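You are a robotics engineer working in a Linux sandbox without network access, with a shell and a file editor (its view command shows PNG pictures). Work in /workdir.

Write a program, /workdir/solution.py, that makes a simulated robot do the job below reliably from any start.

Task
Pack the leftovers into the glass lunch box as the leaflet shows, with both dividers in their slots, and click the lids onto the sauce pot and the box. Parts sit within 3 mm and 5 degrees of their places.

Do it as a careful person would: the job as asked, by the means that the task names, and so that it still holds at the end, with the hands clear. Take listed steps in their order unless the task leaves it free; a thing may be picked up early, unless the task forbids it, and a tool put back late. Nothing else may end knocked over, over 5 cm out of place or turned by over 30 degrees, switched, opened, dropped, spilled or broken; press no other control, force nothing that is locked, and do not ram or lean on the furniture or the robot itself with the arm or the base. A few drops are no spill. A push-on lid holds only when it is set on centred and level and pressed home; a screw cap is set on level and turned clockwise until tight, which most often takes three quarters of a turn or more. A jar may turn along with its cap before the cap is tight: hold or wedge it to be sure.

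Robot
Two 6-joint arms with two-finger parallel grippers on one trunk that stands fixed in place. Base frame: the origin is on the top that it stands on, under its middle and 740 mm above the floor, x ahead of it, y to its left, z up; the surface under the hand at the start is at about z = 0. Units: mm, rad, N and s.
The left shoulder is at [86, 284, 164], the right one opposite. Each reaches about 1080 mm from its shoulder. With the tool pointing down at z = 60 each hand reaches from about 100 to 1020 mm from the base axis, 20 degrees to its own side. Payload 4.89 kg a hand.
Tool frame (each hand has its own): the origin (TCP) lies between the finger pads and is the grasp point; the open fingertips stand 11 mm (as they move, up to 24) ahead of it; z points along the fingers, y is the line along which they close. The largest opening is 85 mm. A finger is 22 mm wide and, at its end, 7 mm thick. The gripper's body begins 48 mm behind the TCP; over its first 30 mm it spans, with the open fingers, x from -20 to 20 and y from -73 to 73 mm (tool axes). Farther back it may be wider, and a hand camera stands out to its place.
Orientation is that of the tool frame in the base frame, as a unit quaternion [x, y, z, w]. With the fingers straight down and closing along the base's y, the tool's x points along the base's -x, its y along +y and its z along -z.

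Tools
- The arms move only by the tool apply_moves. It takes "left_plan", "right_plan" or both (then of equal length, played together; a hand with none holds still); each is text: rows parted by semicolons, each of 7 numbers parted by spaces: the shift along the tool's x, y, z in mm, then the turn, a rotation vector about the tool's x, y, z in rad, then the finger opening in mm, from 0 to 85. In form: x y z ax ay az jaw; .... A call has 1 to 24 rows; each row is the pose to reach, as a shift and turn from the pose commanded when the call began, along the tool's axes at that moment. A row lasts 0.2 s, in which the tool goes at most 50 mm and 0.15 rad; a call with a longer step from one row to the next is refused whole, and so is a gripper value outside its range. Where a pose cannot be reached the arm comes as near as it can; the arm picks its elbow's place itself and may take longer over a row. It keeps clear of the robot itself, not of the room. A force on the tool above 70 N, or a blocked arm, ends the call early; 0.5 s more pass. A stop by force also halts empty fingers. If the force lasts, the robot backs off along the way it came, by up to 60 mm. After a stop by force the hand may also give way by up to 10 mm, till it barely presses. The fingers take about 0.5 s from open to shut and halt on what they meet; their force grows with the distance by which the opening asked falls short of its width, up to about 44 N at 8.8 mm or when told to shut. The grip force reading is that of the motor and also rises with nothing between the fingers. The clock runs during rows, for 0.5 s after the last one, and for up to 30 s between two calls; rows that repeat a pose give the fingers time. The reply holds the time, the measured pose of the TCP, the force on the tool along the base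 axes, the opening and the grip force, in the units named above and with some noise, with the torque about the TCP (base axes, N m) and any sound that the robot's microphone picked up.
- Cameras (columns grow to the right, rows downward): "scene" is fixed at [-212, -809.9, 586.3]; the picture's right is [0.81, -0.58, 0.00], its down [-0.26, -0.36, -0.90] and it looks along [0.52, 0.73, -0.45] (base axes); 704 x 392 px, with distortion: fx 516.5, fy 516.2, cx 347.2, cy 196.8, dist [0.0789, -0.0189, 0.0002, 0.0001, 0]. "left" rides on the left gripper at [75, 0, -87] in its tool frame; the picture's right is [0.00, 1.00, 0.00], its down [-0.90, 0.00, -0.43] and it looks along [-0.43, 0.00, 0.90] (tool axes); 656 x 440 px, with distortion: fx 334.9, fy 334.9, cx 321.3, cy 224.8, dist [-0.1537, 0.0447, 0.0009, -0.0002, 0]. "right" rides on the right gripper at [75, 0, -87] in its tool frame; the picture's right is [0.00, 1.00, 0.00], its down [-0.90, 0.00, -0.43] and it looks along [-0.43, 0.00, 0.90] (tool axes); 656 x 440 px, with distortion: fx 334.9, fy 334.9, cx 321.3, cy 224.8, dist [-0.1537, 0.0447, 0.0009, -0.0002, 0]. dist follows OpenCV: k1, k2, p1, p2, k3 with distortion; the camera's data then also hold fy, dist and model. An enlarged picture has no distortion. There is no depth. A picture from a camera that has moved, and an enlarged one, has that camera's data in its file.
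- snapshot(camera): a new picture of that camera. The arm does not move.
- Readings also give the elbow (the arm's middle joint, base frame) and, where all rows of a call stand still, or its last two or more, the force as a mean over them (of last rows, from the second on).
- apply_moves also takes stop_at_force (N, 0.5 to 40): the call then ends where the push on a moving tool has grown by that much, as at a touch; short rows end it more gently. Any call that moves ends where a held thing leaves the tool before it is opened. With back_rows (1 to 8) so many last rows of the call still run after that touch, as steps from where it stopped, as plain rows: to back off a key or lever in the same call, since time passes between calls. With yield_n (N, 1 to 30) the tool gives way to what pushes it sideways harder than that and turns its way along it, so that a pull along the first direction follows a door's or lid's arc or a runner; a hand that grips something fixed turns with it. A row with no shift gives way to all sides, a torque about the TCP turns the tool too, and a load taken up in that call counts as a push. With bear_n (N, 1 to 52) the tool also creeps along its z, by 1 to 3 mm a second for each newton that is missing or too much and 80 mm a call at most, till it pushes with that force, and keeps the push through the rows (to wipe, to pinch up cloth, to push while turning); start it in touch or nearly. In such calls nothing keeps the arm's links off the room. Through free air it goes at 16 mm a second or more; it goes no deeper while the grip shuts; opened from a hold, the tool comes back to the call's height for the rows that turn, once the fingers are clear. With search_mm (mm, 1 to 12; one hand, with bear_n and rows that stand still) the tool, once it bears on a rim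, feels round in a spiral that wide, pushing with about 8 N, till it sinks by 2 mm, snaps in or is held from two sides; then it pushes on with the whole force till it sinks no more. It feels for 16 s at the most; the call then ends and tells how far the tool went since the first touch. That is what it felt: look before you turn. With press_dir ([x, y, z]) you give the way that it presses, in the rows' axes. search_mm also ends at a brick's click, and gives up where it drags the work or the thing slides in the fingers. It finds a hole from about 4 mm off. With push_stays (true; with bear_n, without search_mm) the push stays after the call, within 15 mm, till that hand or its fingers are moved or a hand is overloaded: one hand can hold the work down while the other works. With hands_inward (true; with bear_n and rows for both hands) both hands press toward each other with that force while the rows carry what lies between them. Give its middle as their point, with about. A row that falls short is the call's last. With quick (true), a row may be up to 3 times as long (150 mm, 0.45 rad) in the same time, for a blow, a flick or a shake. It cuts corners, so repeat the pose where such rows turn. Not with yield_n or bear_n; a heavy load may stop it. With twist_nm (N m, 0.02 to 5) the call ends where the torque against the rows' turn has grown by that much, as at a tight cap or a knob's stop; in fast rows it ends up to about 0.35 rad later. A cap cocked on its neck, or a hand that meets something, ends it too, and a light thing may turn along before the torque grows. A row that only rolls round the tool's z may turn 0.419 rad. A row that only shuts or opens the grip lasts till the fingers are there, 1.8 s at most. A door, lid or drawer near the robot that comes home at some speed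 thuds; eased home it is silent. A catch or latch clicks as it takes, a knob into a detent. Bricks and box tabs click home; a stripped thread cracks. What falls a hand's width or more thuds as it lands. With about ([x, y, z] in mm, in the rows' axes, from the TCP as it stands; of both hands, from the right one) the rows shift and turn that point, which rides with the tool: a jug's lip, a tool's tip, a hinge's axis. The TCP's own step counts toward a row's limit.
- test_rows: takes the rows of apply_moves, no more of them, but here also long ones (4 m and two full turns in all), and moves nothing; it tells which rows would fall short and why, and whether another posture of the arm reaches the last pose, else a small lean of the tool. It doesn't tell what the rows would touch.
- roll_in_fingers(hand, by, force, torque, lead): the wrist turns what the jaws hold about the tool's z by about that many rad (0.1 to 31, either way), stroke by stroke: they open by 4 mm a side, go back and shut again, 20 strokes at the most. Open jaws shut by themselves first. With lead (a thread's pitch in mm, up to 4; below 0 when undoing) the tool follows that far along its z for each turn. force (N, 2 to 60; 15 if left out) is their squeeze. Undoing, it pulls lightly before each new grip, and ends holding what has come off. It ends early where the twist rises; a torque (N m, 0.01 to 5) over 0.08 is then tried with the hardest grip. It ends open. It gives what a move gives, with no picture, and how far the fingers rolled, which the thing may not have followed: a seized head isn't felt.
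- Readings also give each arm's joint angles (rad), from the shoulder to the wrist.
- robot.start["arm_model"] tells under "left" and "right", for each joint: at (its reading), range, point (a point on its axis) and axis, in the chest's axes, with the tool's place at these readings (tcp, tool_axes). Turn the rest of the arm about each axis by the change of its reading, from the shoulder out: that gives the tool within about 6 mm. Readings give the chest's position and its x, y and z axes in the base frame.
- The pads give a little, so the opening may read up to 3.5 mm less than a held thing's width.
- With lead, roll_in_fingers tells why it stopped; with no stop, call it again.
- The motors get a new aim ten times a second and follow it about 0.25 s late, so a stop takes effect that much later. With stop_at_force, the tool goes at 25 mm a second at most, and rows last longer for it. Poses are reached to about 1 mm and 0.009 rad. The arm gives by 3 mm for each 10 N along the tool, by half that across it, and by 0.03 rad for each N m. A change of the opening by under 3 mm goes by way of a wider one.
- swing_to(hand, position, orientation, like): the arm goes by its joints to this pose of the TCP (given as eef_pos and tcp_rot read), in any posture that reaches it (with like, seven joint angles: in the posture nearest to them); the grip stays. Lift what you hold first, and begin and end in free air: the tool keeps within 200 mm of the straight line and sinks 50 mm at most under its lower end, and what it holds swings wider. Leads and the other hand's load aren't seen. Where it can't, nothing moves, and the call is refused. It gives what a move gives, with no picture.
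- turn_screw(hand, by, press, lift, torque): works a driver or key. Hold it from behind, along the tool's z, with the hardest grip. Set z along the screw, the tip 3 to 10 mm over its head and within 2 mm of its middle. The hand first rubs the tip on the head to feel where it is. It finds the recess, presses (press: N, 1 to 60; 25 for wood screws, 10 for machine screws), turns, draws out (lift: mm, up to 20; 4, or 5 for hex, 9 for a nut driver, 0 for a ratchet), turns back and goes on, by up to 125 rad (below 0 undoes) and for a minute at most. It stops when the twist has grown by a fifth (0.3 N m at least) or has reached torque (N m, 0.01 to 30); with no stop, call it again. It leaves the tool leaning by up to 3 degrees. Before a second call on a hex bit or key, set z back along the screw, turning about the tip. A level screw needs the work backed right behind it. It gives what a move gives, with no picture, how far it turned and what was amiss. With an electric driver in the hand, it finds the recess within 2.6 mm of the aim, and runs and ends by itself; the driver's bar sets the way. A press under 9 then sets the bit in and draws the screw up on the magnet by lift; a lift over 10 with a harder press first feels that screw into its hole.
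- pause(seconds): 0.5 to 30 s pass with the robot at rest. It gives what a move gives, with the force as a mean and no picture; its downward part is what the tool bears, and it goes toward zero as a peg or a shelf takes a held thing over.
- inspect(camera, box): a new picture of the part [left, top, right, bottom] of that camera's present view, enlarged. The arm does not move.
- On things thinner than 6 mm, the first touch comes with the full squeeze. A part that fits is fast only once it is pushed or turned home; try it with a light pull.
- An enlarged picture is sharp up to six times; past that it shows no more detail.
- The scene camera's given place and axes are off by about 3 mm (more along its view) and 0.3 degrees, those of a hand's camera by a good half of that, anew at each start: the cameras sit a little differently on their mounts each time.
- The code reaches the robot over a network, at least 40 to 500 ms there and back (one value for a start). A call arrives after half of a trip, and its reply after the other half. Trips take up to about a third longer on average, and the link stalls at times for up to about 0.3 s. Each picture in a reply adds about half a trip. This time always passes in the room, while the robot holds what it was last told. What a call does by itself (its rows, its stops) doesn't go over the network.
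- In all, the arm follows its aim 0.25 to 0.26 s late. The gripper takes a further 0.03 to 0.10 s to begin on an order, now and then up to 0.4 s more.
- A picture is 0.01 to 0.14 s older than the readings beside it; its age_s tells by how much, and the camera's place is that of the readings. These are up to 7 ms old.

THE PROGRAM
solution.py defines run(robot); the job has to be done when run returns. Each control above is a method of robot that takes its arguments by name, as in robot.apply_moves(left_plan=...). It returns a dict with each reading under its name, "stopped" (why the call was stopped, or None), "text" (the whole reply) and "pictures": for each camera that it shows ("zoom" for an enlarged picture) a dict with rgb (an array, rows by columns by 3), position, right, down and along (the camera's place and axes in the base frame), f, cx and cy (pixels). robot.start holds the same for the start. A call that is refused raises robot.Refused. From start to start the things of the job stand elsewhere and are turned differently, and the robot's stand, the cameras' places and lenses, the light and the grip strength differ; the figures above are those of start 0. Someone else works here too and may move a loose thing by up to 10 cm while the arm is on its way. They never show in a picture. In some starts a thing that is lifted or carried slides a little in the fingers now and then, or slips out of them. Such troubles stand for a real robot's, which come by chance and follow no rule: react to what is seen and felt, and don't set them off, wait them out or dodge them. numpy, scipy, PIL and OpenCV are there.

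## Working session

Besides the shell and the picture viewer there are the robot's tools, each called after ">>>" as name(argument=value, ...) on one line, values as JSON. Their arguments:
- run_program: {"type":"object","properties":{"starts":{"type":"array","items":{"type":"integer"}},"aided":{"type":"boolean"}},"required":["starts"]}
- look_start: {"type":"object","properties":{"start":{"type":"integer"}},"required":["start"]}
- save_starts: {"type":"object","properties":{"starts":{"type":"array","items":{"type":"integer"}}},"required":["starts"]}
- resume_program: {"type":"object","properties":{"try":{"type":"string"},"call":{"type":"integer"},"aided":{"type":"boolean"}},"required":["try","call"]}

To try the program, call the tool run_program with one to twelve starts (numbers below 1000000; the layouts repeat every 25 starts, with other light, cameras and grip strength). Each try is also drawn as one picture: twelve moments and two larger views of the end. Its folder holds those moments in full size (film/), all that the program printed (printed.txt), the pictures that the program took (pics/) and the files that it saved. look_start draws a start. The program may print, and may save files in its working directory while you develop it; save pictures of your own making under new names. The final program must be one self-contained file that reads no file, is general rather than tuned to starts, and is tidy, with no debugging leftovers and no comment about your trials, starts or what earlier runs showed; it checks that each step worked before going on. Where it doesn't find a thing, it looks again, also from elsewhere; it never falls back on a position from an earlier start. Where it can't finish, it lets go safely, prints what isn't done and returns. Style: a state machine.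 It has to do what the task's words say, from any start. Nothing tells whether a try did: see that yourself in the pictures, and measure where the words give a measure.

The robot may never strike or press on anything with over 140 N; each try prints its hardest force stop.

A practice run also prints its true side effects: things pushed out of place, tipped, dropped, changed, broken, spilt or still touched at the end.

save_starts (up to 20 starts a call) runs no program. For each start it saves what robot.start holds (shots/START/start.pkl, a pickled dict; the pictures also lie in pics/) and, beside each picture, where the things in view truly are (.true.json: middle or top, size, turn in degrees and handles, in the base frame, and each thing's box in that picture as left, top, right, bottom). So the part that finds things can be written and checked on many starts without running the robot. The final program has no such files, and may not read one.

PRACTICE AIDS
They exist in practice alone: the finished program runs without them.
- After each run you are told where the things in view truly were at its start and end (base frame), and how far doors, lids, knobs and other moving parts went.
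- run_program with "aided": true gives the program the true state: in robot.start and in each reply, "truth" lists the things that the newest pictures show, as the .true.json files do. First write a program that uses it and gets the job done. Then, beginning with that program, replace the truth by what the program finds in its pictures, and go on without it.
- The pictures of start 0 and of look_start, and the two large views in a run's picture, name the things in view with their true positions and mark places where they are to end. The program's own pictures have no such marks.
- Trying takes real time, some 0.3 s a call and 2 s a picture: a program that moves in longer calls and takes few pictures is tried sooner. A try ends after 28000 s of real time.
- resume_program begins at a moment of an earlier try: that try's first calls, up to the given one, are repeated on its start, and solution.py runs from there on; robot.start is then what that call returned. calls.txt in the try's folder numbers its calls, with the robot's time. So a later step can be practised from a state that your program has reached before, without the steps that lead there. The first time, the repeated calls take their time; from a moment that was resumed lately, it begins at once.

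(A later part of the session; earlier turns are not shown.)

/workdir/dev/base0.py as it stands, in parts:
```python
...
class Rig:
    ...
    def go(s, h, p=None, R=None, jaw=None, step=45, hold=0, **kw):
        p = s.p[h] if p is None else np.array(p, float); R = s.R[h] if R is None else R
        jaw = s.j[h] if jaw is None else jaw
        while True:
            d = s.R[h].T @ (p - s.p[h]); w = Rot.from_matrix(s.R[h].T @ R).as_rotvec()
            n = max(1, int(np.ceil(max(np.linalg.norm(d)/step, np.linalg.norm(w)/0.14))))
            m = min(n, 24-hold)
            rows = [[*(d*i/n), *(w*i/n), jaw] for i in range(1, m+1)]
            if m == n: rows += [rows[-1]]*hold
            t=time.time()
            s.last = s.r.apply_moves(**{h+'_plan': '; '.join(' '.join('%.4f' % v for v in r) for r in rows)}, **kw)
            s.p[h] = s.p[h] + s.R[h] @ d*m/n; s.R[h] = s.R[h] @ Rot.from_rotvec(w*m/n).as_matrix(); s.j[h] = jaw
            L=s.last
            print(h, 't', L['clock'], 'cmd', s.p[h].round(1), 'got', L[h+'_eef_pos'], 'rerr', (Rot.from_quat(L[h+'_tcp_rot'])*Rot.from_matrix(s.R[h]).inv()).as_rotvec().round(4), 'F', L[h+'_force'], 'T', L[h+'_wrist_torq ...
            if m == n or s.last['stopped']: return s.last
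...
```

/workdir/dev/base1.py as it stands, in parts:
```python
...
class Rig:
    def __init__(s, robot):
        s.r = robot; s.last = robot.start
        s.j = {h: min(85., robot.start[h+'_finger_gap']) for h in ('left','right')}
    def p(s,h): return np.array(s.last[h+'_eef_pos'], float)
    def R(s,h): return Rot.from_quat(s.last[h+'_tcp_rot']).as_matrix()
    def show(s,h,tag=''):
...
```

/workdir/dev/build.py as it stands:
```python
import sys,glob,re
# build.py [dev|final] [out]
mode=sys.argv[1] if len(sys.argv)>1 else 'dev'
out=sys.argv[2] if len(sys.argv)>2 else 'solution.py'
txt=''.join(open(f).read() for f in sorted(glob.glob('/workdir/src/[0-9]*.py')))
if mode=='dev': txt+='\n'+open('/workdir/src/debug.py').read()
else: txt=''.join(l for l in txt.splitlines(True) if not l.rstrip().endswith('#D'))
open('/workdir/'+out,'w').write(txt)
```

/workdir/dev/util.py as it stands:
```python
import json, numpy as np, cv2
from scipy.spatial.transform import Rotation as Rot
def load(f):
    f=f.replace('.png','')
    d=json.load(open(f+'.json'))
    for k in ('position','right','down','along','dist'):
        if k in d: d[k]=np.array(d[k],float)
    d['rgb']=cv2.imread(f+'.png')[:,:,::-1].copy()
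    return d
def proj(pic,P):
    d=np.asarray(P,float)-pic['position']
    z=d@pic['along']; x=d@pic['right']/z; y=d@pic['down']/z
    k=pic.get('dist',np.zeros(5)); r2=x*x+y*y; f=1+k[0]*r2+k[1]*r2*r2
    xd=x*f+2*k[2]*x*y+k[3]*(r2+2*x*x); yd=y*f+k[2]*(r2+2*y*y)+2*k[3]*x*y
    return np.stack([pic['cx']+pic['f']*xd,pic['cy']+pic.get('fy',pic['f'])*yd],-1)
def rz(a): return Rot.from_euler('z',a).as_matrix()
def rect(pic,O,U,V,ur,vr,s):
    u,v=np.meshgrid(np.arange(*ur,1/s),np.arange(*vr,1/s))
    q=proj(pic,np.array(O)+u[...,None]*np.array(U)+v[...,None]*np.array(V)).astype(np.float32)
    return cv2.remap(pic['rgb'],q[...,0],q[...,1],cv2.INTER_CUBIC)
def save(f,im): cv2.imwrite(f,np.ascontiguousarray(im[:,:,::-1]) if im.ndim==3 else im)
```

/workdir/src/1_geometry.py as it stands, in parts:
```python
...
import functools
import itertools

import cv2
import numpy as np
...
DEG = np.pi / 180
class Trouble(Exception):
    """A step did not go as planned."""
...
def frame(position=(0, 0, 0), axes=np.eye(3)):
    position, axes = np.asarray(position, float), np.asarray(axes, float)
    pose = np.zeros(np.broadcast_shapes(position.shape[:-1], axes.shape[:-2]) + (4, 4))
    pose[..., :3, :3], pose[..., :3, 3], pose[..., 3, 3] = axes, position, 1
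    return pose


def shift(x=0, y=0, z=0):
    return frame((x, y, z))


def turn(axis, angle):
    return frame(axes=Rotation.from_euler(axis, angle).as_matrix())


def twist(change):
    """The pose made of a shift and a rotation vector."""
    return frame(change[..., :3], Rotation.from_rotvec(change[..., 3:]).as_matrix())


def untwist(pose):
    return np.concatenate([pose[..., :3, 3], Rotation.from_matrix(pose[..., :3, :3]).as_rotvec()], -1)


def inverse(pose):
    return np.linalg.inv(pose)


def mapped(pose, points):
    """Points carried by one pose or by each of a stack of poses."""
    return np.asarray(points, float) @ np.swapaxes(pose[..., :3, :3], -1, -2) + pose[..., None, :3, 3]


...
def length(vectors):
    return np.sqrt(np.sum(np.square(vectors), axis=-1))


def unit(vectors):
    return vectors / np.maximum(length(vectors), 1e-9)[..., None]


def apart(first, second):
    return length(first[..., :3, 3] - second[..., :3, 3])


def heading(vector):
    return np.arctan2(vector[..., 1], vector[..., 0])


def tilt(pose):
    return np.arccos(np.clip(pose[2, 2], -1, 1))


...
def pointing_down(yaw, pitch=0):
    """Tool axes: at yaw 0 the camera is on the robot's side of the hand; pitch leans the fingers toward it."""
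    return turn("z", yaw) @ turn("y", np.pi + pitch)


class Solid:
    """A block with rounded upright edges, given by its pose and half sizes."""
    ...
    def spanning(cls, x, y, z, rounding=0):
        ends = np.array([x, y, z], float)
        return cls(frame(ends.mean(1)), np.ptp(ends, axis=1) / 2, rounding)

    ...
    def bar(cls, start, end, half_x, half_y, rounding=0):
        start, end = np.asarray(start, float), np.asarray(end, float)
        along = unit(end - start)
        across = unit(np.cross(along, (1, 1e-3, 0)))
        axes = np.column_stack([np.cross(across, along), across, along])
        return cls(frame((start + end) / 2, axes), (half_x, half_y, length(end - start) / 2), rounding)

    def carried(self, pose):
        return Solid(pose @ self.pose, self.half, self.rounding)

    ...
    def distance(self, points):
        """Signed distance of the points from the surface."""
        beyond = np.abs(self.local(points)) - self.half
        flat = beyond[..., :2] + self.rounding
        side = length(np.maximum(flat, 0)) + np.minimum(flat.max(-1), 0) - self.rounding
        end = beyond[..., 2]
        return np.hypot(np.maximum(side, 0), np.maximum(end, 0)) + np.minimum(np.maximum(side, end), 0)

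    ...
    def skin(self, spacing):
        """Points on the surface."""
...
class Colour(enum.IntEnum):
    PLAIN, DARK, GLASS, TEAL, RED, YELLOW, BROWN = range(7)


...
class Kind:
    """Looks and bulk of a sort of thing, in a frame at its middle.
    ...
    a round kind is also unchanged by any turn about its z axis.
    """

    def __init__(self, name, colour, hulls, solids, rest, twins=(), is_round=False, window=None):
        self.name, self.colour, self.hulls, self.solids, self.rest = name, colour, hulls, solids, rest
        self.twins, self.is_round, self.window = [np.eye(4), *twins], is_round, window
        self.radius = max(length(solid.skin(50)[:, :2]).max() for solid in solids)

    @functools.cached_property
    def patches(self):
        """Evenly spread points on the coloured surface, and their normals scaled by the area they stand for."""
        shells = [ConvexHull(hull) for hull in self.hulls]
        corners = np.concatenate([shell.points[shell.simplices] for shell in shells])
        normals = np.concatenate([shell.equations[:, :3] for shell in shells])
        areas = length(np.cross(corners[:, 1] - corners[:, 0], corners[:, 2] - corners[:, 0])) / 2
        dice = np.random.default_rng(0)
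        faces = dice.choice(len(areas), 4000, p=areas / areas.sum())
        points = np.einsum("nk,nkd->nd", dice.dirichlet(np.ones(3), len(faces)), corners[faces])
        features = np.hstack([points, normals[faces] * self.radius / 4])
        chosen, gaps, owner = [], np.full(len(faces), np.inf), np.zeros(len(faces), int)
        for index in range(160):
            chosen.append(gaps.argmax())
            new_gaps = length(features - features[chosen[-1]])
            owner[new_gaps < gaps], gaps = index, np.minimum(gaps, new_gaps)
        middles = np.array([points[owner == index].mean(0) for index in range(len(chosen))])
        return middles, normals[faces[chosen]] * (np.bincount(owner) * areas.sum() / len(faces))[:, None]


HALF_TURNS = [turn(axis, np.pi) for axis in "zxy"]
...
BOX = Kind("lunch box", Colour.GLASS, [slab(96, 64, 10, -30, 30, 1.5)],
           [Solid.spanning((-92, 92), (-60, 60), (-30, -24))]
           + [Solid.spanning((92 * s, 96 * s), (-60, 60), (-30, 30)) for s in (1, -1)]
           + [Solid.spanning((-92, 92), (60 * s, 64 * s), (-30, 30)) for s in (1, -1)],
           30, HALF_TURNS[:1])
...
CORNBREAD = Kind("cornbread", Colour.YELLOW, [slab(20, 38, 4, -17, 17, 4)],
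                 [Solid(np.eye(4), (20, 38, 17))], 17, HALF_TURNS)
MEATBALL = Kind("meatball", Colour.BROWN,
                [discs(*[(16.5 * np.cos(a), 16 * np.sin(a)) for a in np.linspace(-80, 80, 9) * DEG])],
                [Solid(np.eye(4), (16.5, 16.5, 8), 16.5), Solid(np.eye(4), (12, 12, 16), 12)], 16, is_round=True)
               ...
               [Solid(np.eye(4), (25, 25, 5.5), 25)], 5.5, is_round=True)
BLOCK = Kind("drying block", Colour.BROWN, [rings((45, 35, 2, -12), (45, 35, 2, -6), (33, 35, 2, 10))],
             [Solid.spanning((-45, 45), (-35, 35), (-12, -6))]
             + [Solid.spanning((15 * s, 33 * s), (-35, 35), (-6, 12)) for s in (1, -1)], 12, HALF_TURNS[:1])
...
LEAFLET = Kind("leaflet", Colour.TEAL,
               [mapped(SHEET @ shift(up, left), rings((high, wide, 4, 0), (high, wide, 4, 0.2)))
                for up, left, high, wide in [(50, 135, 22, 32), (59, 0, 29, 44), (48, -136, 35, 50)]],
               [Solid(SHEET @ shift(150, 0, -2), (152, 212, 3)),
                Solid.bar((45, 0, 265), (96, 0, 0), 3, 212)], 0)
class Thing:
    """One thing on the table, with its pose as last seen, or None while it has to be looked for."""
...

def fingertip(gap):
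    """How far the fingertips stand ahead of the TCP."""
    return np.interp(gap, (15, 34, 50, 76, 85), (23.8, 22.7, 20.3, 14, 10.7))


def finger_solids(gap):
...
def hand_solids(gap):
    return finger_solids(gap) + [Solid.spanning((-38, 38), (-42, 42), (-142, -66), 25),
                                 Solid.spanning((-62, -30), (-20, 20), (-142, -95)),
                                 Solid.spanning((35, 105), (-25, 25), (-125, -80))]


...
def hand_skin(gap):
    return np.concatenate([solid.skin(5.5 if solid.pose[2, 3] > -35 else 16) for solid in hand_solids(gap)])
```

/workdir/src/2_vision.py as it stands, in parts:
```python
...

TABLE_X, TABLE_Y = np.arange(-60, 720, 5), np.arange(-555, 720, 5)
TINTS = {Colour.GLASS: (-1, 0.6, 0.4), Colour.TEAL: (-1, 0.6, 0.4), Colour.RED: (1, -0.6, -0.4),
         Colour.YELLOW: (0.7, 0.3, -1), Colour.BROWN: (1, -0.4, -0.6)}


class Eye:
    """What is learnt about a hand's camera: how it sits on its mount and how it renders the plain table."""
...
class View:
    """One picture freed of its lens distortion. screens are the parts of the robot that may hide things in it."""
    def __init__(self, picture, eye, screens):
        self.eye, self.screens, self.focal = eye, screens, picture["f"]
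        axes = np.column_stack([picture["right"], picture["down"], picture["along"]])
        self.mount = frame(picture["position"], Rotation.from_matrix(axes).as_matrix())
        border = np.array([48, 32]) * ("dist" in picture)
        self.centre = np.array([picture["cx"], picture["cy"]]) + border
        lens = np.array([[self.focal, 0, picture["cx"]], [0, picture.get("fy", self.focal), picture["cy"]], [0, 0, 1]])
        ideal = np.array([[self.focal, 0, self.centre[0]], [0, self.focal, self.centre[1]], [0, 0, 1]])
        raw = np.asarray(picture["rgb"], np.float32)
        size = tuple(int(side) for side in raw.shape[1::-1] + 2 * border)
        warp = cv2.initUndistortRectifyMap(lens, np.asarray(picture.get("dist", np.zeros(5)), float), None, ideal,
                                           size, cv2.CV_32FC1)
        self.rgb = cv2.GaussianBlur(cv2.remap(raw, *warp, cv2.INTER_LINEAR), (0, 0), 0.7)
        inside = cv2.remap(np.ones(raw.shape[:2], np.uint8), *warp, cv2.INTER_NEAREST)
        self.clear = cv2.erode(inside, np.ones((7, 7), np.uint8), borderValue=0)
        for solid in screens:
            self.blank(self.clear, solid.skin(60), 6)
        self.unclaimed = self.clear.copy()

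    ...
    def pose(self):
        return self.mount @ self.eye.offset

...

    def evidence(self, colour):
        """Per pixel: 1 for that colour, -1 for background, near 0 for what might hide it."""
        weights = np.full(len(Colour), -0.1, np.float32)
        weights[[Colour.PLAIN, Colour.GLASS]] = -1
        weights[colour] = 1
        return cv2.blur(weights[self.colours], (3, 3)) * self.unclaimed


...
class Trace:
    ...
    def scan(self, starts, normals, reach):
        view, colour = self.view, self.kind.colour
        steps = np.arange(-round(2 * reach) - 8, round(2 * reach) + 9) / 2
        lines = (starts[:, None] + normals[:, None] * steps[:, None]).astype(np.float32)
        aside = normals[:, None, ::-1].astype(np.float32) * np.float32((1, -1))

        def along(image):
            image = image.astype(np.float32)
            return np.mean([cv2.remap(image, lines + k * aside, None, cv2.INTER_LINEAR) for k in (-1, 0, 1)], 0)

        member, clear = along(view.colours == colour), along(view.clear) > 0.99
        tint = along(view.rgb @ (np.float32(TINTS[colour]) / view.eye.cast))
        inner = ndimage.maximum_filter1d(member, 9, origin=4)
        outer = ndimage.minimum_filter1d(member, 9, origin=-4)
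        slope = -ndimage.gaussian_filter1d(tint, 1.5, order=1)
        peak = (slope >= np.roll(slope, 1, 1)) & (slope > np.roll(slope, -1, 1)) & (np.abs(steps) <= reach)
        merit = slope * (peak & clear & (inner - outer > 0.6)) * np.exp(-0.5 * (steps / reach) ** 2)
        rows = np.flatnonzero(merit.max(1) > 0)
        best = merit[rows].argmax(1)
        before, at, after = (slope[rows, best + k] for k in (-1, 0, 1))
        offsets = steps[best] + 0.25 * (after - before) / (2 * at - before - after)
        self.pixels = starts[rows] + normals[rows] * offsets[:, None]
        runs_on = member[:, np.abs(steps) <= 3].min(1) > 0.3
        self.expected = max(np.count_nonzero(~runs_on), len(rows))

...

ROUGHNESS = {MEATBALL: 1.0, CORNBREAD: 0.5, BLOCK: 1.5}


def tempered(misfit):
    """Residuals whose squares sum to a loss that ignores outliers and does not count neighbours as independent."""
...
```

```bash
cd /workdir && python3 - <<'E'
import re
f='src/2_vision.py'; s=open(f).read()
a=s.index("    @functools.cached_property\n    def colours"); b=s.index("    def evidence")
s=s[:a]+'''    @functools.cached_property
    def colours(self):
        """Each pixel's colour, told by its hue, which glare leaves as it is."""
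        rgb = self.rgb / self.eye.cast
        rgb = np.where(np.ptp(rgb, axis=2, keepdims=True) < 16, cv2.blur(rgb, (3, 3)), rgb)
        hue = (np.arctan2(rgb[..., 1] - rgb[..., 2], rgb[..., 0] - rgb[..., 1]) / DEG + 90) % 360 - 90
        value = rgb.max(2)
        strength = np.ptp(rgb, axis=2) / (value + 8)
        colours = np.full(hue.shape, Colour.PLAIN, np.uint8)
        colours[(value < 0.3 * np.percentile(value[self.clear > 0], 80)) | (strength > 0.2)] = Colour.OTHER
        for colour, (lowest, highest, least) in HUES.items():
            colours[(hue > lowest) & (hue <= highest) & (strength > least)] = colour
        return colours

'''+s[b:]
s=s.replace('''TINTS = {''','''HUES = {Colour.GLASS: (135, 205, 0.042), Colour.TEAL: (150, 188, 0.2), Colour.RED: (-25, 13, 0.1),
        Colour.BROWN: (13, 40, 0.17), Colour.WOOD: (40, 78, 0.2), Colour.YELLOW: (45, 78, 0.48)}
TINTS = {''')
s=s.replace("Colour.BROWN: (1, -0.4, -0.6)}","Colour.BROWN: (1, -0.4, -0.6)}\nROUGHNESS = {MEATBALL: 1.0, CORNBREAD: 0.5}")
s=s.replace("ROUGHNESS = {MEATBALL: 1.0, CORNBREAD: 0.5, BLOCK: 1.5}\n\n\n","")
s=s.replace('''        self.centre = np.array([picture["cx"], picture["cy"]]) + border
        lens = np.array([[self.focal, 0, picture["cx"]], [0, picture.get("fy", self.focal), picture["cy"]], [0, 0, 1]])
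''','''        column, row = picture["cx"] - 0.5, picture["cy"] - 0.5
        self.centre = (column, row) + border
        lens = np.array([[self.focal, 0, column], [0, picture.get("fy", self.focal), row], [0, 0, 1]])
''')
s=s.replace("np.arange(-60, 720, 5)","np.arange(-30, 720, 5)")
a=s.index("        member, clear = along("); b=s.index("        rows = np.flatnonzero")
s=s[:a]+'''        rgb = along(view.rgb) / view.eye.cast
        tint = rgb @ TINTS[colour]
        strength = ndimage.uniform_filter1d(tint / (rgb.max(2) + 8), 3)
        cool = (Colour.GLASS, Colour.TEAL)
        member = along(np.isin(view.colours, cool if colour in cool else colour))
        inner = ndimage.maximum_filter1d(strength * (member > 0.6), 9, origin=4)
        outer = ndimage.minimum_filter1d(strength, 9, origin=-4)
        slope = -ndimage.gaussian_filter1d(tint, 1.5, order=1)
        peak = (slope >= np.roll(slope, 1, 1)) & (slope > np.roll(slope, -1, 1)) & (np.abs(steps) <= reach)
        ends = (inner - outer > (0.035 if colour is Colour.GLASS else 0.08)) & (outer < 0.6 * inner)
        merit = slope * (peak & ends & (along(view.clear) > 0.99)) * np.exp(-0.5 * (steps / reach) ** 2)
'''+s[b:]
s=s.replace("runs_on = member[:, np.abs(steps) <= 3].min(1) > 0.3\n        self.expected = max(np.count_nonzero(~runs_on), len(rows))","runs_on = along(view.colours == colour)[:, np.abs(steps) <= 3].min(1) > 0.3\n        runs_on[rows] = False\n        self.expected = np.count_nonzero(~runs_on)")
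open(f,'w').write(s)
f='src/1_geometry.py'; s=open(f).read()
s=s.replace("PLAIN, DARK, GLASS, TEAL, RED, YELLOW, BROWN = range(7)","PLAIN, OTHER, GLASS, TEAL, RED, YELLOW, BROWN, WOOD = range(8)").replace('Kind("drying block", Colour.BROWN','Kind("drying block", Colour.WOOD')
open(f,'w').write(s)
E
cat > src/3_motion.py <<'E'
# ---------------------------------------------------------------------------------------------- moving

UPPER_ARM, FOREARM, WRIST, HAND = 425, 392, 100, 242
SHOULDER_INSET, ELBOW_INSET, HAND_INSET = 138, 7, 134
UP = np.array([0., 0, 1])
STAND = [Solid.spanning((-54, 54), (-54, 54), (0, 90), 54), Solid.spanning((-118, 78), (-38, 38), (85, 108)),
         Solid.bar((0, 0, 100), (-200, 0, 920), 18, 18, 18)]


def raised(pose, height):
    return shift(z=height) @ pose


def backed(tool, distance):
    return tool @ shift(z=-distance)


def straight(start, end, step):
    """Poses from after start up to end, no more than a row apart."""
    change = untwist(inverse(start) @ end)
    count = max(1, int(np.ceil(max(length(change[:3]) / step, length(change[3:]) / 0.13))))
    return start @ twist(np.outer(np.arange(1, count + 1) / count, change))


def distance_from_segment(points, start, end):
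    way = (end - start)[:, None]
    offset = points - start[:, None]
    share = np.clip(np.sum(offset * way, -1) / np.sum(way * way, -1), 0, 1)
    return length(offset - share[..., None] * way)


def room(points, radii, solids):
    """For each of a stack of sphere sets, its least distance from the solids, counted up to 60 mm."""
    least = np.full(len(points), 60.)
    low, high = points.min(1), points.max(1)
    for solid in solids:
        near = solid.distance((low + high) / 2) - length(high - low) / 2 - np.max(radii) < least
        if near.any():
            least[near] = np.minimum(least[near], (solid.distance(points[near]) - radii).min(1))
    return least


class Rig:
    """The robot, its two arms and its latest readings."""

    def __init__(self, robot):
        self.robot, self.reading, self.sounds = robot, robot.start, ""
        self.arms = left, right = Arm(self, "left", 1), Arm(self, "right", -1)
        left.other, right.other = right, left

    def move(self, **order):
        self.reading = self.robot.apply_moves(**order)
        self.sounds += str(self.reading.get("heard", ""))
        log_move(self, order)  #D
        return self.reading["stopped"]


class Arm:
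    """One arm with its hand and camera. load is the thing it holds, and grip that thing's pose in the tool frame."""

    def __init__(self, rig, name, side):
        self.rig, self.name, self.side, self.eye = rig, name, side, Eye()
        model = rig.reading["arm_model"][name]
        self.base = np.add(model["point"][0], rig.reading["chest position"])
        self.limits = np.delete(model["range"], 2, axis=0)
        self.jaw = min(self.gap, 85)
        self.other = self.load = self.grip = None

    @property
    def tool(self):
        reading = self.rig.reading
        return frame(reading[self.name + "_eef_pos"], Rotation.from_quat(reading[self.name + "_tcp_rot"]).as_matrix())

    @property
    def gap(self):
        return self.rig.reading[self.name + "_finger_gap"]

    @property
    def force(self):
        return np.array(self.rig.reading.get(self.name + "_mean force", self.rig.reading[self.name + "_force"]))

    # -- kinematics

    def wrist_axes(self, position, pointing):
        """The wrist's middle, the arm's outward and leftward directions, and the axis of the last joint but one."""
        hub = position - HAND * pointing
        reach = np.maximum(length((hub - self.base)[..., :2]), HAND_INSET)
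        bearing = heading(hub - self.base) + self.side * np.arcsin(HAND_INSET / reach)
        outward = np.stack([np.cos(bearing), np.sin(bearing), 0 * bearing], -1)
        leftward = np.cross(UP, outward)
        return hub, outward, leftward, unit(np.cross(pointing, leftward))

    def posture(self, tools):
        """For a stack of tool poses: the joint angles, and the links as start, end and radius."""
        pointing = tools[:, :3, 2]
        hub, outward, leftward, axis = self.wrist_axes(tools[:, :3, 3], pointing)
        wrist = hub - WRIST * axis
        ahead, above = np.sum((wrist - self.base) * outward, -1), wrist[:, 2] - self.base[2]
        stretch = (ahead ** 2 + above ** 2 - UPPER_ARM ** 2 - FOREARM ** 2) / (2 * UPPER_ARM * FOREARM)
        bend = np.arccos(np.clip(stretch, -1, 1))
        lean = np.arctan2(ahead, above) - np.arctan2(FOREARM * np.sin(bend), UPPER_ARM + FOREARM * np.cos(bend))
        droop = np.arctan2(-axis[:, 2], np.sum(axis * outward, -1))
        sway = np.arcsin(np.clip(np.sum(pointing * leftward, -1), -1, 1))
        roll = np.arctan2(-np.sum(tools[:, :3, 0] * np.cross(axis, pointing), -1), -np.sum(tools[:, :3, 0] * axis, -1))
        joints = np.column_stack([-self.side * heading(outward), lean, bend, lean + bend - droop,
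                                  np.pi / 2 + self.side * sway, self.side * roll])
        inward = -self.side * leftward
        elbow = self.base + UPPER_ARM * (np.sin(lean)[:, None] * outward + np.cos(lean)[:, None] * UP)
        forearm_end = wrist - (HAND_INSET - ELBOW_INSET) * inward
        return joints, [(self.base + SHOULDER_INSET * inward, elbow + SHOULDER_INSET * inward, 56),
                        (elbow + SHOULDER_INSET * inward, elbow + ELBOW_INSET * inward, 58),
                        (elbow + ELBOW_INSET * inward, forearm_end, 42),
                        (forearm_end - 20 * inward, wrist, 42), (wrist - 20 * axis, hub, 42),
                        (hub - 20 * pointing, hub + 100 * pointing, 42)]

    def roll(self, tool):
        return self.posture(tool[None])[0][0, 5]

    def trunk(self):
        """The arm's foot and shoulder as they stand now."""
        shoulder = self.posture(self.tool[None])[1][0][0][0]
        return [Solid.bar(self.base * (1, 1, 0), self.base * (1, 1, 0.25), 76, 76, 76),
                Solid.bar(self.base * (1, 1, 0), self.base + 70 * UP, 62, 62, 62),
                Solid.bar(self.base, self.base + 1.5 * (shoulder - self.base), 62, 62, 62)]

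    def solids(self):
        links = [Solid.bar(start[0] - radius * unit(end - start)[0], end[0] + radius * unit(end - start)[0],
                           radius, radius, radius) for start, end, radius in self.posture(self.tool[None])[1]]
        return self.trunk() + links + [solid.carried(self.tool) for solid in hand_solids(self.gap)]

    def arm_room(self, tools, solids):
        """For each tool pose, how far the links stay from the solids and the hand from the arm; -99 if out of reach."""
        joints, links = self.posture(tools)
        spheres = [(start + share * (end - start), radius) for start, end, radius in links
                   for share in np.linspace(0, 1, int(length(end - start)[0] / 40) + 2)]
        centres, radii = np.stack([centre for centre, _ in spheres], 1), np.array([radius for _, radius in spheres])
        least = np.minimum(room(centres, radii, solids), (centres[..., 2] - radii).min(1))
        hand = np.concatenate([mapped(tools, [(0, 0, -10), (0, 35, -65), (0, -35, -65), (72, 0, -100)]),
                               centres[:, -10:]], 1)
        base = np.broadcast_to(self.base, (len(tools), 3))
        for start, end, radius in [(base * (1, 1, 0), base, 70), (base, links[0][0], 72), links[0]]:
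            least = np.minimum(least, distance_from_segment(hand, start, end).min(1) - radius - 42)
        bent = np.abs(joints[:, 4] - np.pi / 2) < 70 * DEG
        inside = np.all((joints > self.limits[:, 0] + 0.1) & (joints < self.limits[:, 1] - 0.1), axis=1)
        return np.where(inside & bent, least, -99)

    def free_room(self, tools, solids):
        """Like arm_room, for the whole arm with its open hand and its load."""
        points = [hand_skin(85)[::4]]
        if self.load:
            points += [mapped(self.grip, solid.skin(25)) for solid in self.load.kind.solids]
        return np.minimum(self.arm_room(tools, solids), room(mapped(tools, np.concatenate(points)), 0, solids))

    def sweep(self, start, end, step):
        """Poses along the straight line from start to end that roll the wrist the way its range allows."""
        first, last = self.roll(start), self.roll(end)
        count = max(1, int(np.ceil(apart(start, end) / step)))
        while True:
            share = np.linspace(0, 1, count + 1)[:, None]
            position = start[:3, 3] + share * (end[:3, 3] - start[:3, 3])
            pointing = unit(start[:3, 2] + share * (end[:3, 2] - start[:3, 2]))
            axis, roll = self.wrist_axes(position, pointing)[3], self.side * (first + share * (last - first))
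            front = -axis * np.cos(roll) - np.cross(axis, pointing) * np.sin(roll)
            poses = frame(position, np.stack([front, np.cross(pointing, front), pointing], -1))
            widest = length(untwist(inverse(poses[:-1]) @ poses[1:])[:, 3:]).max()
            if widest < 0.135 or count > 200:
                return poses[1:]
            count = int(np.ceil(count * widest / 0.13))

    def route(self, goal, solids):
        """The corners of a clear way to the goal, or None."""
        start = self.tool
        needed = min(12, *(self.free_room(np.stack([start, goal]), solids) - 2))
        halfway = self.sweep(start, goal, 20)
        halfway = halfway[len(halfway) // 2]
        heights = [max(start[2, 3], goal[2, 3]) + extra for extra in (0, 70, 170)]
        detours = [[]] + [[frame((x, self.side * y, max(heights[0], z)), halfway[:3, :3])]
                          for z in (0, 320) for x, y in ((360, 230), (440, 330), (300, 60))]
        ways = [[goal]] + [[raised(start, height - start[2, 3]), *detour, raised(goal, height - goal[2, 3]), goal]
                           for detour in detours for height in heights] + [[*detour, goal] for detour in detours[1:]]
        for way in ways:
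            if all(self.free_room(self.sweep(a, b, 20), solids).min() >= needed for a, b in zip([start, *way], way)):
                return way
        return None

    # -- orders

    def rows(self, poses, jaw):
        changes = untwist(inverse(self.tool) @ poses)
        return {self.name + "_plan": "; ".join(" ".join(f"{v:.4f}" for v in (*change, jaw)) for change in changes)}

    def can_reach(self, tools):
        """Whether the robot itself agrees that the tool can go through these poses."""
        way = self.sweep(self.tool, tools[0], 45)
        way = way[np.linspace(0, len(way) - 1, min(len(way), 10)).astype(int)]
        verdict = self.rig.robot.test_rows(**self.rows(np.concatenate([way, tools]), self.jaw))["text"]
        log('   test', verdict[:260])  #D
        short = re.search(r"would fall short: row ([\d, ]+)", verdict)
        return not short or max(map(int, re.findall(r"\d+", short.group(1)))) < len(way)

    def send(self, poses, jaw=None, **options):
        """Moves the tool through the poses. Returns whether a touch ended the move."""
        self.jaw = self.jaw if jaw is None else jaw
        for batch in np.array_split(poses, np.ceil(len(poses) / 21)):
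            if apart(self.tool, batch[0]) > 49:
                raise Trouble(f"the {self.name} arm fell short")
            stopped = self.rig.move(**self.rows(batch, self.jaw), **options)
            if self.load:
                self.load.pose = self.tool @ self.grip
            if stopped and "as much as was asked" in stopped:
                return True
            if stopped:
                raise Trouble(stopped)
        return False

    def travel(self, goal, solids, jaw=None):
        """Goes to the goal through free air."""
        way = self.route(goal, solids + self.other.solids())
        if way is None:
            raise Trouble(f"the {self.name} arm has no clear way")
        poses = [self.sweep(a, b, 32 if self.load else 42) for a, b in zip([self.tool, *way], way)]
        self.send(np.concatenate([*poses, [goal]]), jaw)
        if apart(self.tool, goal) > 10:
            raise Trouble(f"the {self.name} arm fell short")

    def slide(self, goal, step=20, jaw=None):
        self.send(np.concatenate([straight(self.tool, goal, step), [goal]]), jaw)

    def settle(self, goal, within=0.45):
        """Takes out what the last move left between the tool and the goal."""
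        for _ in range(4):
            error = untwist(inverse(goal) @ self.tool)
            if length(error * (1, 1, 0.3, 40, 40, 50)) < within:
                return
            self.slide(goal)

    def feel(self, goal, step=5, force=4):
        """Goes straight toward the goal. Returns whether it touched something on the way."""
        return self.send(straight(self.tool, goal, step), stop_at_force=force)

    def set_jaw(self, jaw):
        self.send(np.stack([self.tool] * 3), jaw)

    def look(self, around=None):
        """A picture from the hand's camera, enlarged around the given points if there are any."""
        screens = [solid.carried(self.tool) for solid in finger_solids(self.gap)]
        screens += STAND + self.solids()[:4] + self.other.solids()
        if around is None:
            picture = self.rig.robot.snapshot(camera=self.name)["pictures"][self.name]
        else:
            lens = self.rig.robot.start["pictures"][self.name]
            seen = mapped(inverse(self.tool @ CAMERA), around)
            pixels = (lens["cx"], lens["cy"]) + lens["f"] * seen[:, :2] / seen[:, 2:]
            size = np.array(lens["rgb"].shape[1::-1])
            half = size * np.clip((np.ptp(pixels, axis=0) / size).max() * 0.6, 0.14, 0.5)
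            middle = np.clip((pixels.min(0) + pixels.max(0)) / 2, half, size - half)
            box = [int(edge) for edge in (*(middle - half), *(middle + half))]
            picture = self.rig.robot.inspect(camera=self.name, box=box)["pictures"]["zoom"]
        log_picture(self, picture, screens)  #D
        return View(picture, self.eye, screens)


E
python3 - <<'E'
f='/workdir/src/1_geometry.py'; s=open(f).read()
s=s.replace("import itertools\n","import itertools\nimport re\n")
s=s.replace("def fingertip(gap):","CAMERA = shift(75, 0, -87) @ turn(\"y\", -0.443) @ turn(\"z\", 90 * DEG)\n\n\ndef fingertip(gap):")
open(f,'w').write(s)
E
cat > src/debug.py <<'E'
import pickle as _pickle
LEVEL = 1
LOGF = None
DBG = {'truth': [], 'n': 0, 'job': None}
np.set_printoptions(suppress=True, linewidth=250)
def log(*a, level=1):
    if LOGF is not None: print('%3d' % DBG['n'], ' '.join(' '.join(str(x).split()) for x in a), file=LOGF, flush=True)
    elif level <= LEVEL: print(*a)
class Spy:
    def __init__(s, robot):
        global LOGF
        LOGF = open('log.txt', 'w'); s.r = robot; s.start = robot.start; DBG['pk'] = open('looks.pkl', 'wb')
    def __getattr__(s, name):
        f = getattr(s.r, name)
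        if name == 'Refused': return f
        def g(**k):
            DBG['n'] += 1
            r = f(**k)
            if 'truth' in r: DBG['truth'] = r['truth']
            return r
        return g
def log_move(rig, order):
    L = rig.reading; h = 'left' if 'left_plan' in order else 'right'
    extra = [l[:90] for l in L['text'].split('\n') if not l.startswith(('left_', 'right_', 'chest', 'clock', 'hardest', 'stops so', 'truth'))]
    log('    mv', h[0], L['clock'], order[h + '_plan'].count(';') + 1, L[h + '_eef_pos'], 'F', L[h + '_force'], 'g', L[h + '_finger_gap'], L[h + '_grasp_force'], *[f'{k}={v}' for k, v in order.items() if 'plan' not in k], *extra)
def log_picture(arm, picture, screens):
    job = DBG['job']
    things = [(t.kind.name, t.pose) for t in job.scene.things] if job else []
    _pickle.dump(dict(n=DBG['n'], arm=arm.name, pic={k: v for k, v in picture.items() if k != 'rgb'}, screens=[(s.pose, s.half, s.rounding) for s in screens], offset=arm.eye.offset, cast=arm.eye.cast, tool=arm.tool, gap=arm.gap, things=things, truth=DBG['truth']), DBG['pk']); DBG['pk'].flush()
TRUE_NAMES = {'lunch box': 'glass lunch box', 'box lid': 'lunch box lid', 'pot lid': 'sauce pot lid', 'plate': 'supper plate'}
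def true_of(kind, pose):
    T = [t for t in DBG['truth'] if t['name'] == TRUE_NAMES.get(kind.name, kind.name)]
    return min(T, key=lambda t: length(t['centre'] - pose[:3, 3])) if T else None
def log_fit(tag, kind, pose, q=None):
    t = true_of(kind, pose); o = ''
    if t: o = f"ERR {(pose[:3, 3] - t['centre']).round(1)} " + ('' if kind.is_round else 'y%.1f' % ((heading(pose[:3, 0]) / DEG - t['yaw'] + 90) % 180 - 90)) + f" truetilt {t['tilt']}"
    log('  fit', tag, kind.name, pose[:3, 3].round(1), 'tilt %.1f' % (tilt(pose) / DEG), 'q', q and round(q, 2), o)
def log_seat(part, box):
    t, b = true_of(part.kind, part.pose), true_of(BOX, box.pose); o = ''
    if t and b:
        B = frame(b['centre']) @ turn('z', b['yaw'] * DEG)
        if B[:3, 0] @ box.pose[:3, 0] < 0: B = B @ HALF_TURNS[0]
        o = f"TRUE {(mapped(inverse(B), [t['centre']])[0] - part.place[:3, 3]).round(1)} yaw {(t['yaw'] - b['yaw'] + 90) % 180 - 90} tilt {t['tilt']}"
    log('  SEAT', part.kind.name, 'seen', ((inverse(box.pose) @ part.pose)[:3, 3] - part.place[:3, 3]).round(1), o)
E
cat > src/4_job.py <<'E'
def run(robot):
    robot = Spy(robot)
    rig = Rig(robot); known = {}
    def note():
        for t in DBG['truth']: known[t['name'], tuple(t['centre']) if t['name'] in ('meatball','divider') else 0] = t
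    for arm in rig.arms: arm.travel(shift(400, arm.side*320, 430) @ pointing_down(0), STAND, 85)
    for arm in rig.arms:
        for x, y, p in ((340, 300, .5), (400, 80, .5), (400, 80, 0), (400, 320, 0)):
            arm.travel(shift(x, arm.side*y, 430) @ pointing_down(0, p), STAND); arm.look(); note()
    L = known['leaflet', 0]; leaf = Thing(LEAFLET); leaf.pose = shift(*L['centre'][:2]) @ turn('z', (L['yaw']+90)*DEG)
    obst = STAND + leaf.solids() + [Solid(shift(0, 750), (2000, 200, 2000)), Solid(shift(880), (200, 2000, 2000))]
    def around(arm, name, dist, yaws, pitch=0, ang=20):
        c = np.array(min((t for k, t in known.items() if k[0] == name), key=lambda t: length(np.subtract(t['centre'], (330, arm.side*120, 0))))['centre'])
        for yaw in yaws:
            T = frame(c) @ pointing_down(yaw*DEG, pitch*DEG) @ shift(-(75-dist*np.sin(ang*DEG)), 0, 87-dist*np.cos(ang*DEG))
            r = arm.free_room(T[None], obst + arm.other.solids())[0]
            log('view', name, yaw, round(r))
            if r > -20 and arm.can_reach(T[None]) and r > 15:
                try: arm.travel(T, obst); arm.look(); note()
                except Trouble as e: log('TROUBLE', e)
    for arm in rig.arms:
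        around(arm, 'glass lunch box', 250, (-135, -45, 45, 135))
        for name in (('divider', 'cornbread', 'meatball') if arm.side > 0 else ('sauce pot', 'sauce pot lid', 'lunch box lid')):
            around(arm, name, 220, (120, 0, -120)); around(arm, name, 260, (-90, 90), -25, 28)
        arm.travel(shift(400, arm.side*320, 430) @ pointing_down(0), obst)
E
python3 dev/build.py dev && python3 dev/build.py dev dev/sol.py && python3 dev/t3.py 1 0 2 3 4 5 6 7 8 9 10 11 12 | python3 -c "
import sys,re
for l in sys.stdin:
    P=l.strip().split(' | '); out=[P[0]]
    for p in P[1:]:
        m=re.search(r'\[ ?(\S+) (\S+) ',p); q=re.search(r'q(\S+)',p)
        if not m or max(abs(float(m[1])),abs(float(m[2])))>5 or (q and (q[1]=='None' or float(q[1])<0.7)): out.append(p)
    print(' | '.join(out))"
```

```text
0 5 s | wall (582, 90.0) | wall (730, 0.0)
2 6 s | box lid [ 0.6 -3. -3.4] y0.3 q0.53 | wall (590, 89.5) | wall (732, 0.0)
3 6 s | box lid [-2.1 -4. -5.3] y-0.3 q0.52 | divider [-6. -3.1 0.3] y-0.1 q0.77 | divider [-5.5 -2.8 0.2] y0.0 q0.75 | lunch box [-5.2 -3. -0.1] y0.3 q0.85 | wall (688, 89.0) | wall (724, 0.0)
4 5 s | wall (542, 89.5) | wall (678, 0.0)
5 6 s | box lid [-1.4 -2.4 -5.4] y-0.3 q0.66 | drying block ? | wall (682, 90.0) | wall (732, 0.0)
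6 6 s | box lid [-1.9 -1. -4.1] y0.6 q0.65 | drying block ? | wall (588, 89.5) | wall (728, 0.0)
7 6 s | box lid [-2.7 -2. 2.4] y-0.2 q0.53 | drying block ? | divider [-5.4 0.7 0.3] y-0.3 q0.77 | cornbread [-5.3 2.1 -0.4] y-1.3 q0.79 | wall (594, 89.0) | wall (726, 0.0)
8 6 s | box lid [-0.8 -2.1 -4.1] y0.2 q0.68 | wall (632, 90.0) | wall (728, 0.0)
9 6 s | wall (592, 89.5) | wall (732, 0.0)
10 6 s | box lid [-3.6 -5.1 -0.2] y-0.1 q0.57 | drying block ? | divider [-6.5 -2. -0.3] y0.2 q0.67 | divider [-6.6 -2.4 -0.5] y0.1 q0.66 | lunch box [-6.4 -3.3 -0.2] y-0.1 q0.89 | sauce pot [-5.6 -3.7 0.9] q0.87 | meatball [-6.7 -0.5 -3.2] q0.96 | meatball [-5.8 -0.9 -2. ] q0.97 | plate [-6. -2. -0.5] | wall (642, 89.0) | wall (724, 0.0)
11 6 s | wall (682, 90.0) | wall (682, 0.0)
12 6 s | wall (644, 89.5) | wall (724, -0.5)
```

>>> run_program(starts=[1,8], aided=true)

```text
start 1: the program ran to its end; ended at 131 s after 100 calls; force stops 0; side effects: none; picture: runs/013_start1/film.png
truly, at the start (base frame, mm): glass lunch box middle [384.0, 38.0, 30.0], turned 13.0 degrees; divider middle [233.0, 230.0, 31.0], turned -89.0 degrees; divider middle [234.0, 182.0, 31.0], turned -89.0 degrees; meatball middle [509.0, 404.0, 21.0], turned -94.0 degrees; meatball middle [499.0, 537.0, 16.0], turned -8.0 degrees; meatball middle [441.0, 453.0, 21.0], turned -13.0 degrees; cornbread middle [166.0, 61.0, 17.0], turned 170.0 degrees; sauce pot middle [216.0, -104.0, 18.0], turned 115.0 degrees; sauce pot lid middle [329.0, -101.0, 6.0], turned -177.0 degrees; lunch box lid middle [265.0, -301.0, 21.0], turned -49.0 degrees; leaflet middle [620.0, -10.0, 133.0], turned -90.0 degrees; supper plate middle [445.0, 385.0, 10.0], turned -93.0 degrees
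truly, at the end (base frame, mm): glass lunch box middle [384.0, 38.0, 30.0], turned 13.0 degrees; divider middle [233.0, 230.0, 31.0], turned -89.0 degrees; divider middle [234.0, 182.0, 31.0], turned -89.0 degrees; meatball middle [509.0, 404.0, 21.0], turned -94.0 degrees; meatball middle [499.0, 537.0, 16.0], turned -8.0 degrees; meatball middle [441.0, 453.0, 21.0], turned -13.0 degrees; cornbread middle [166.0, 61.0, 17.0], turned 170.0 degrees; sauce pot middle [216.0, -104.0, 18.0], turned 115.0 degrees; sauce pot lid middle [329.0, -101.0, 6.0], turned -177.0 degrees; lunch box lid middle [265.0, -301.0, 21.0], turned -49.0 degrees; supper plate middle [445.0, 385.0, 10.0], turned -93.0 degrees

start 8: the program ran to its end; ended at 107 s after 91 calls; force stops 0; side effects: none; picture: runs/013_start8/film.png
truly, at the start (base frame, mm): glass lunch box middle [267.0, -10.0, 30.0], turned 179.0 degrees; divider middle [291.0, 253.0, 31.0], turned -74.0 degrees; divider middle [304.0, 207.0, 31.0], turned -74.0 degrees; meatball middle [355.0, 102.0, 16.0], turned -164.0 degrees; meatball middle [293.0, 445.0, 16.0], turned 97.0 degrees; meatball middle [195.0, 233.0, 16.0], turned -14.0 degrees; cornbread middle [510.0, 427.0, 22.0], turned -126.0 degrees; sauce pot middle [456.0, -249.0, 18.0], turned 5.0 degrees; sauce pot lid middle [442.0, 170.0, 6.0], turned -134.0 degrees; lunch box lid middle [245.0, -330.0, 21.0], turned -32.0 degrees; leaflet middle [623.0, 33.0, 133.0], turned -92.0 degrees; supper plate middle [496.0, 400.0, 10.0], turned -73.0 degrees; drying block middle [298.0, 230.0, 12.0], turned -74.0 degrees
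truly, at the end (base frame, mm): glass lunch box middle [267.0, -10.0, 30.0], turned 179.0 degrees; divider middle [291.0, 253.0, 31.0], turned -74.0 degrees; divider middle [304.0, 207.0, 31.0], turned -74.0 degrees; meatball middle [355.0, 102.0, 16.0], turned -164.0 degrees; meatball middle [195.0, 233.0, 16.0], turned -14.0 degrees; cornbread middle [510.0, 427.0, 22.0], turned -126.0 degrees; sauce pot middle [456.0, -249.0, 18.0], turned 5.0 degrees; sauce pot lid middle [442.0, 170.0, 6.0], turned -134.0 degrees; lunch box lid middle [245.0, -330.0, 21.0], turned -32.0 degrees; supper plate middle [496.0, 400.0, 10.0], turned -73.0 degrees; drying block middle [298.0, 230.0, 12.0], turned -74.0 degrees
```

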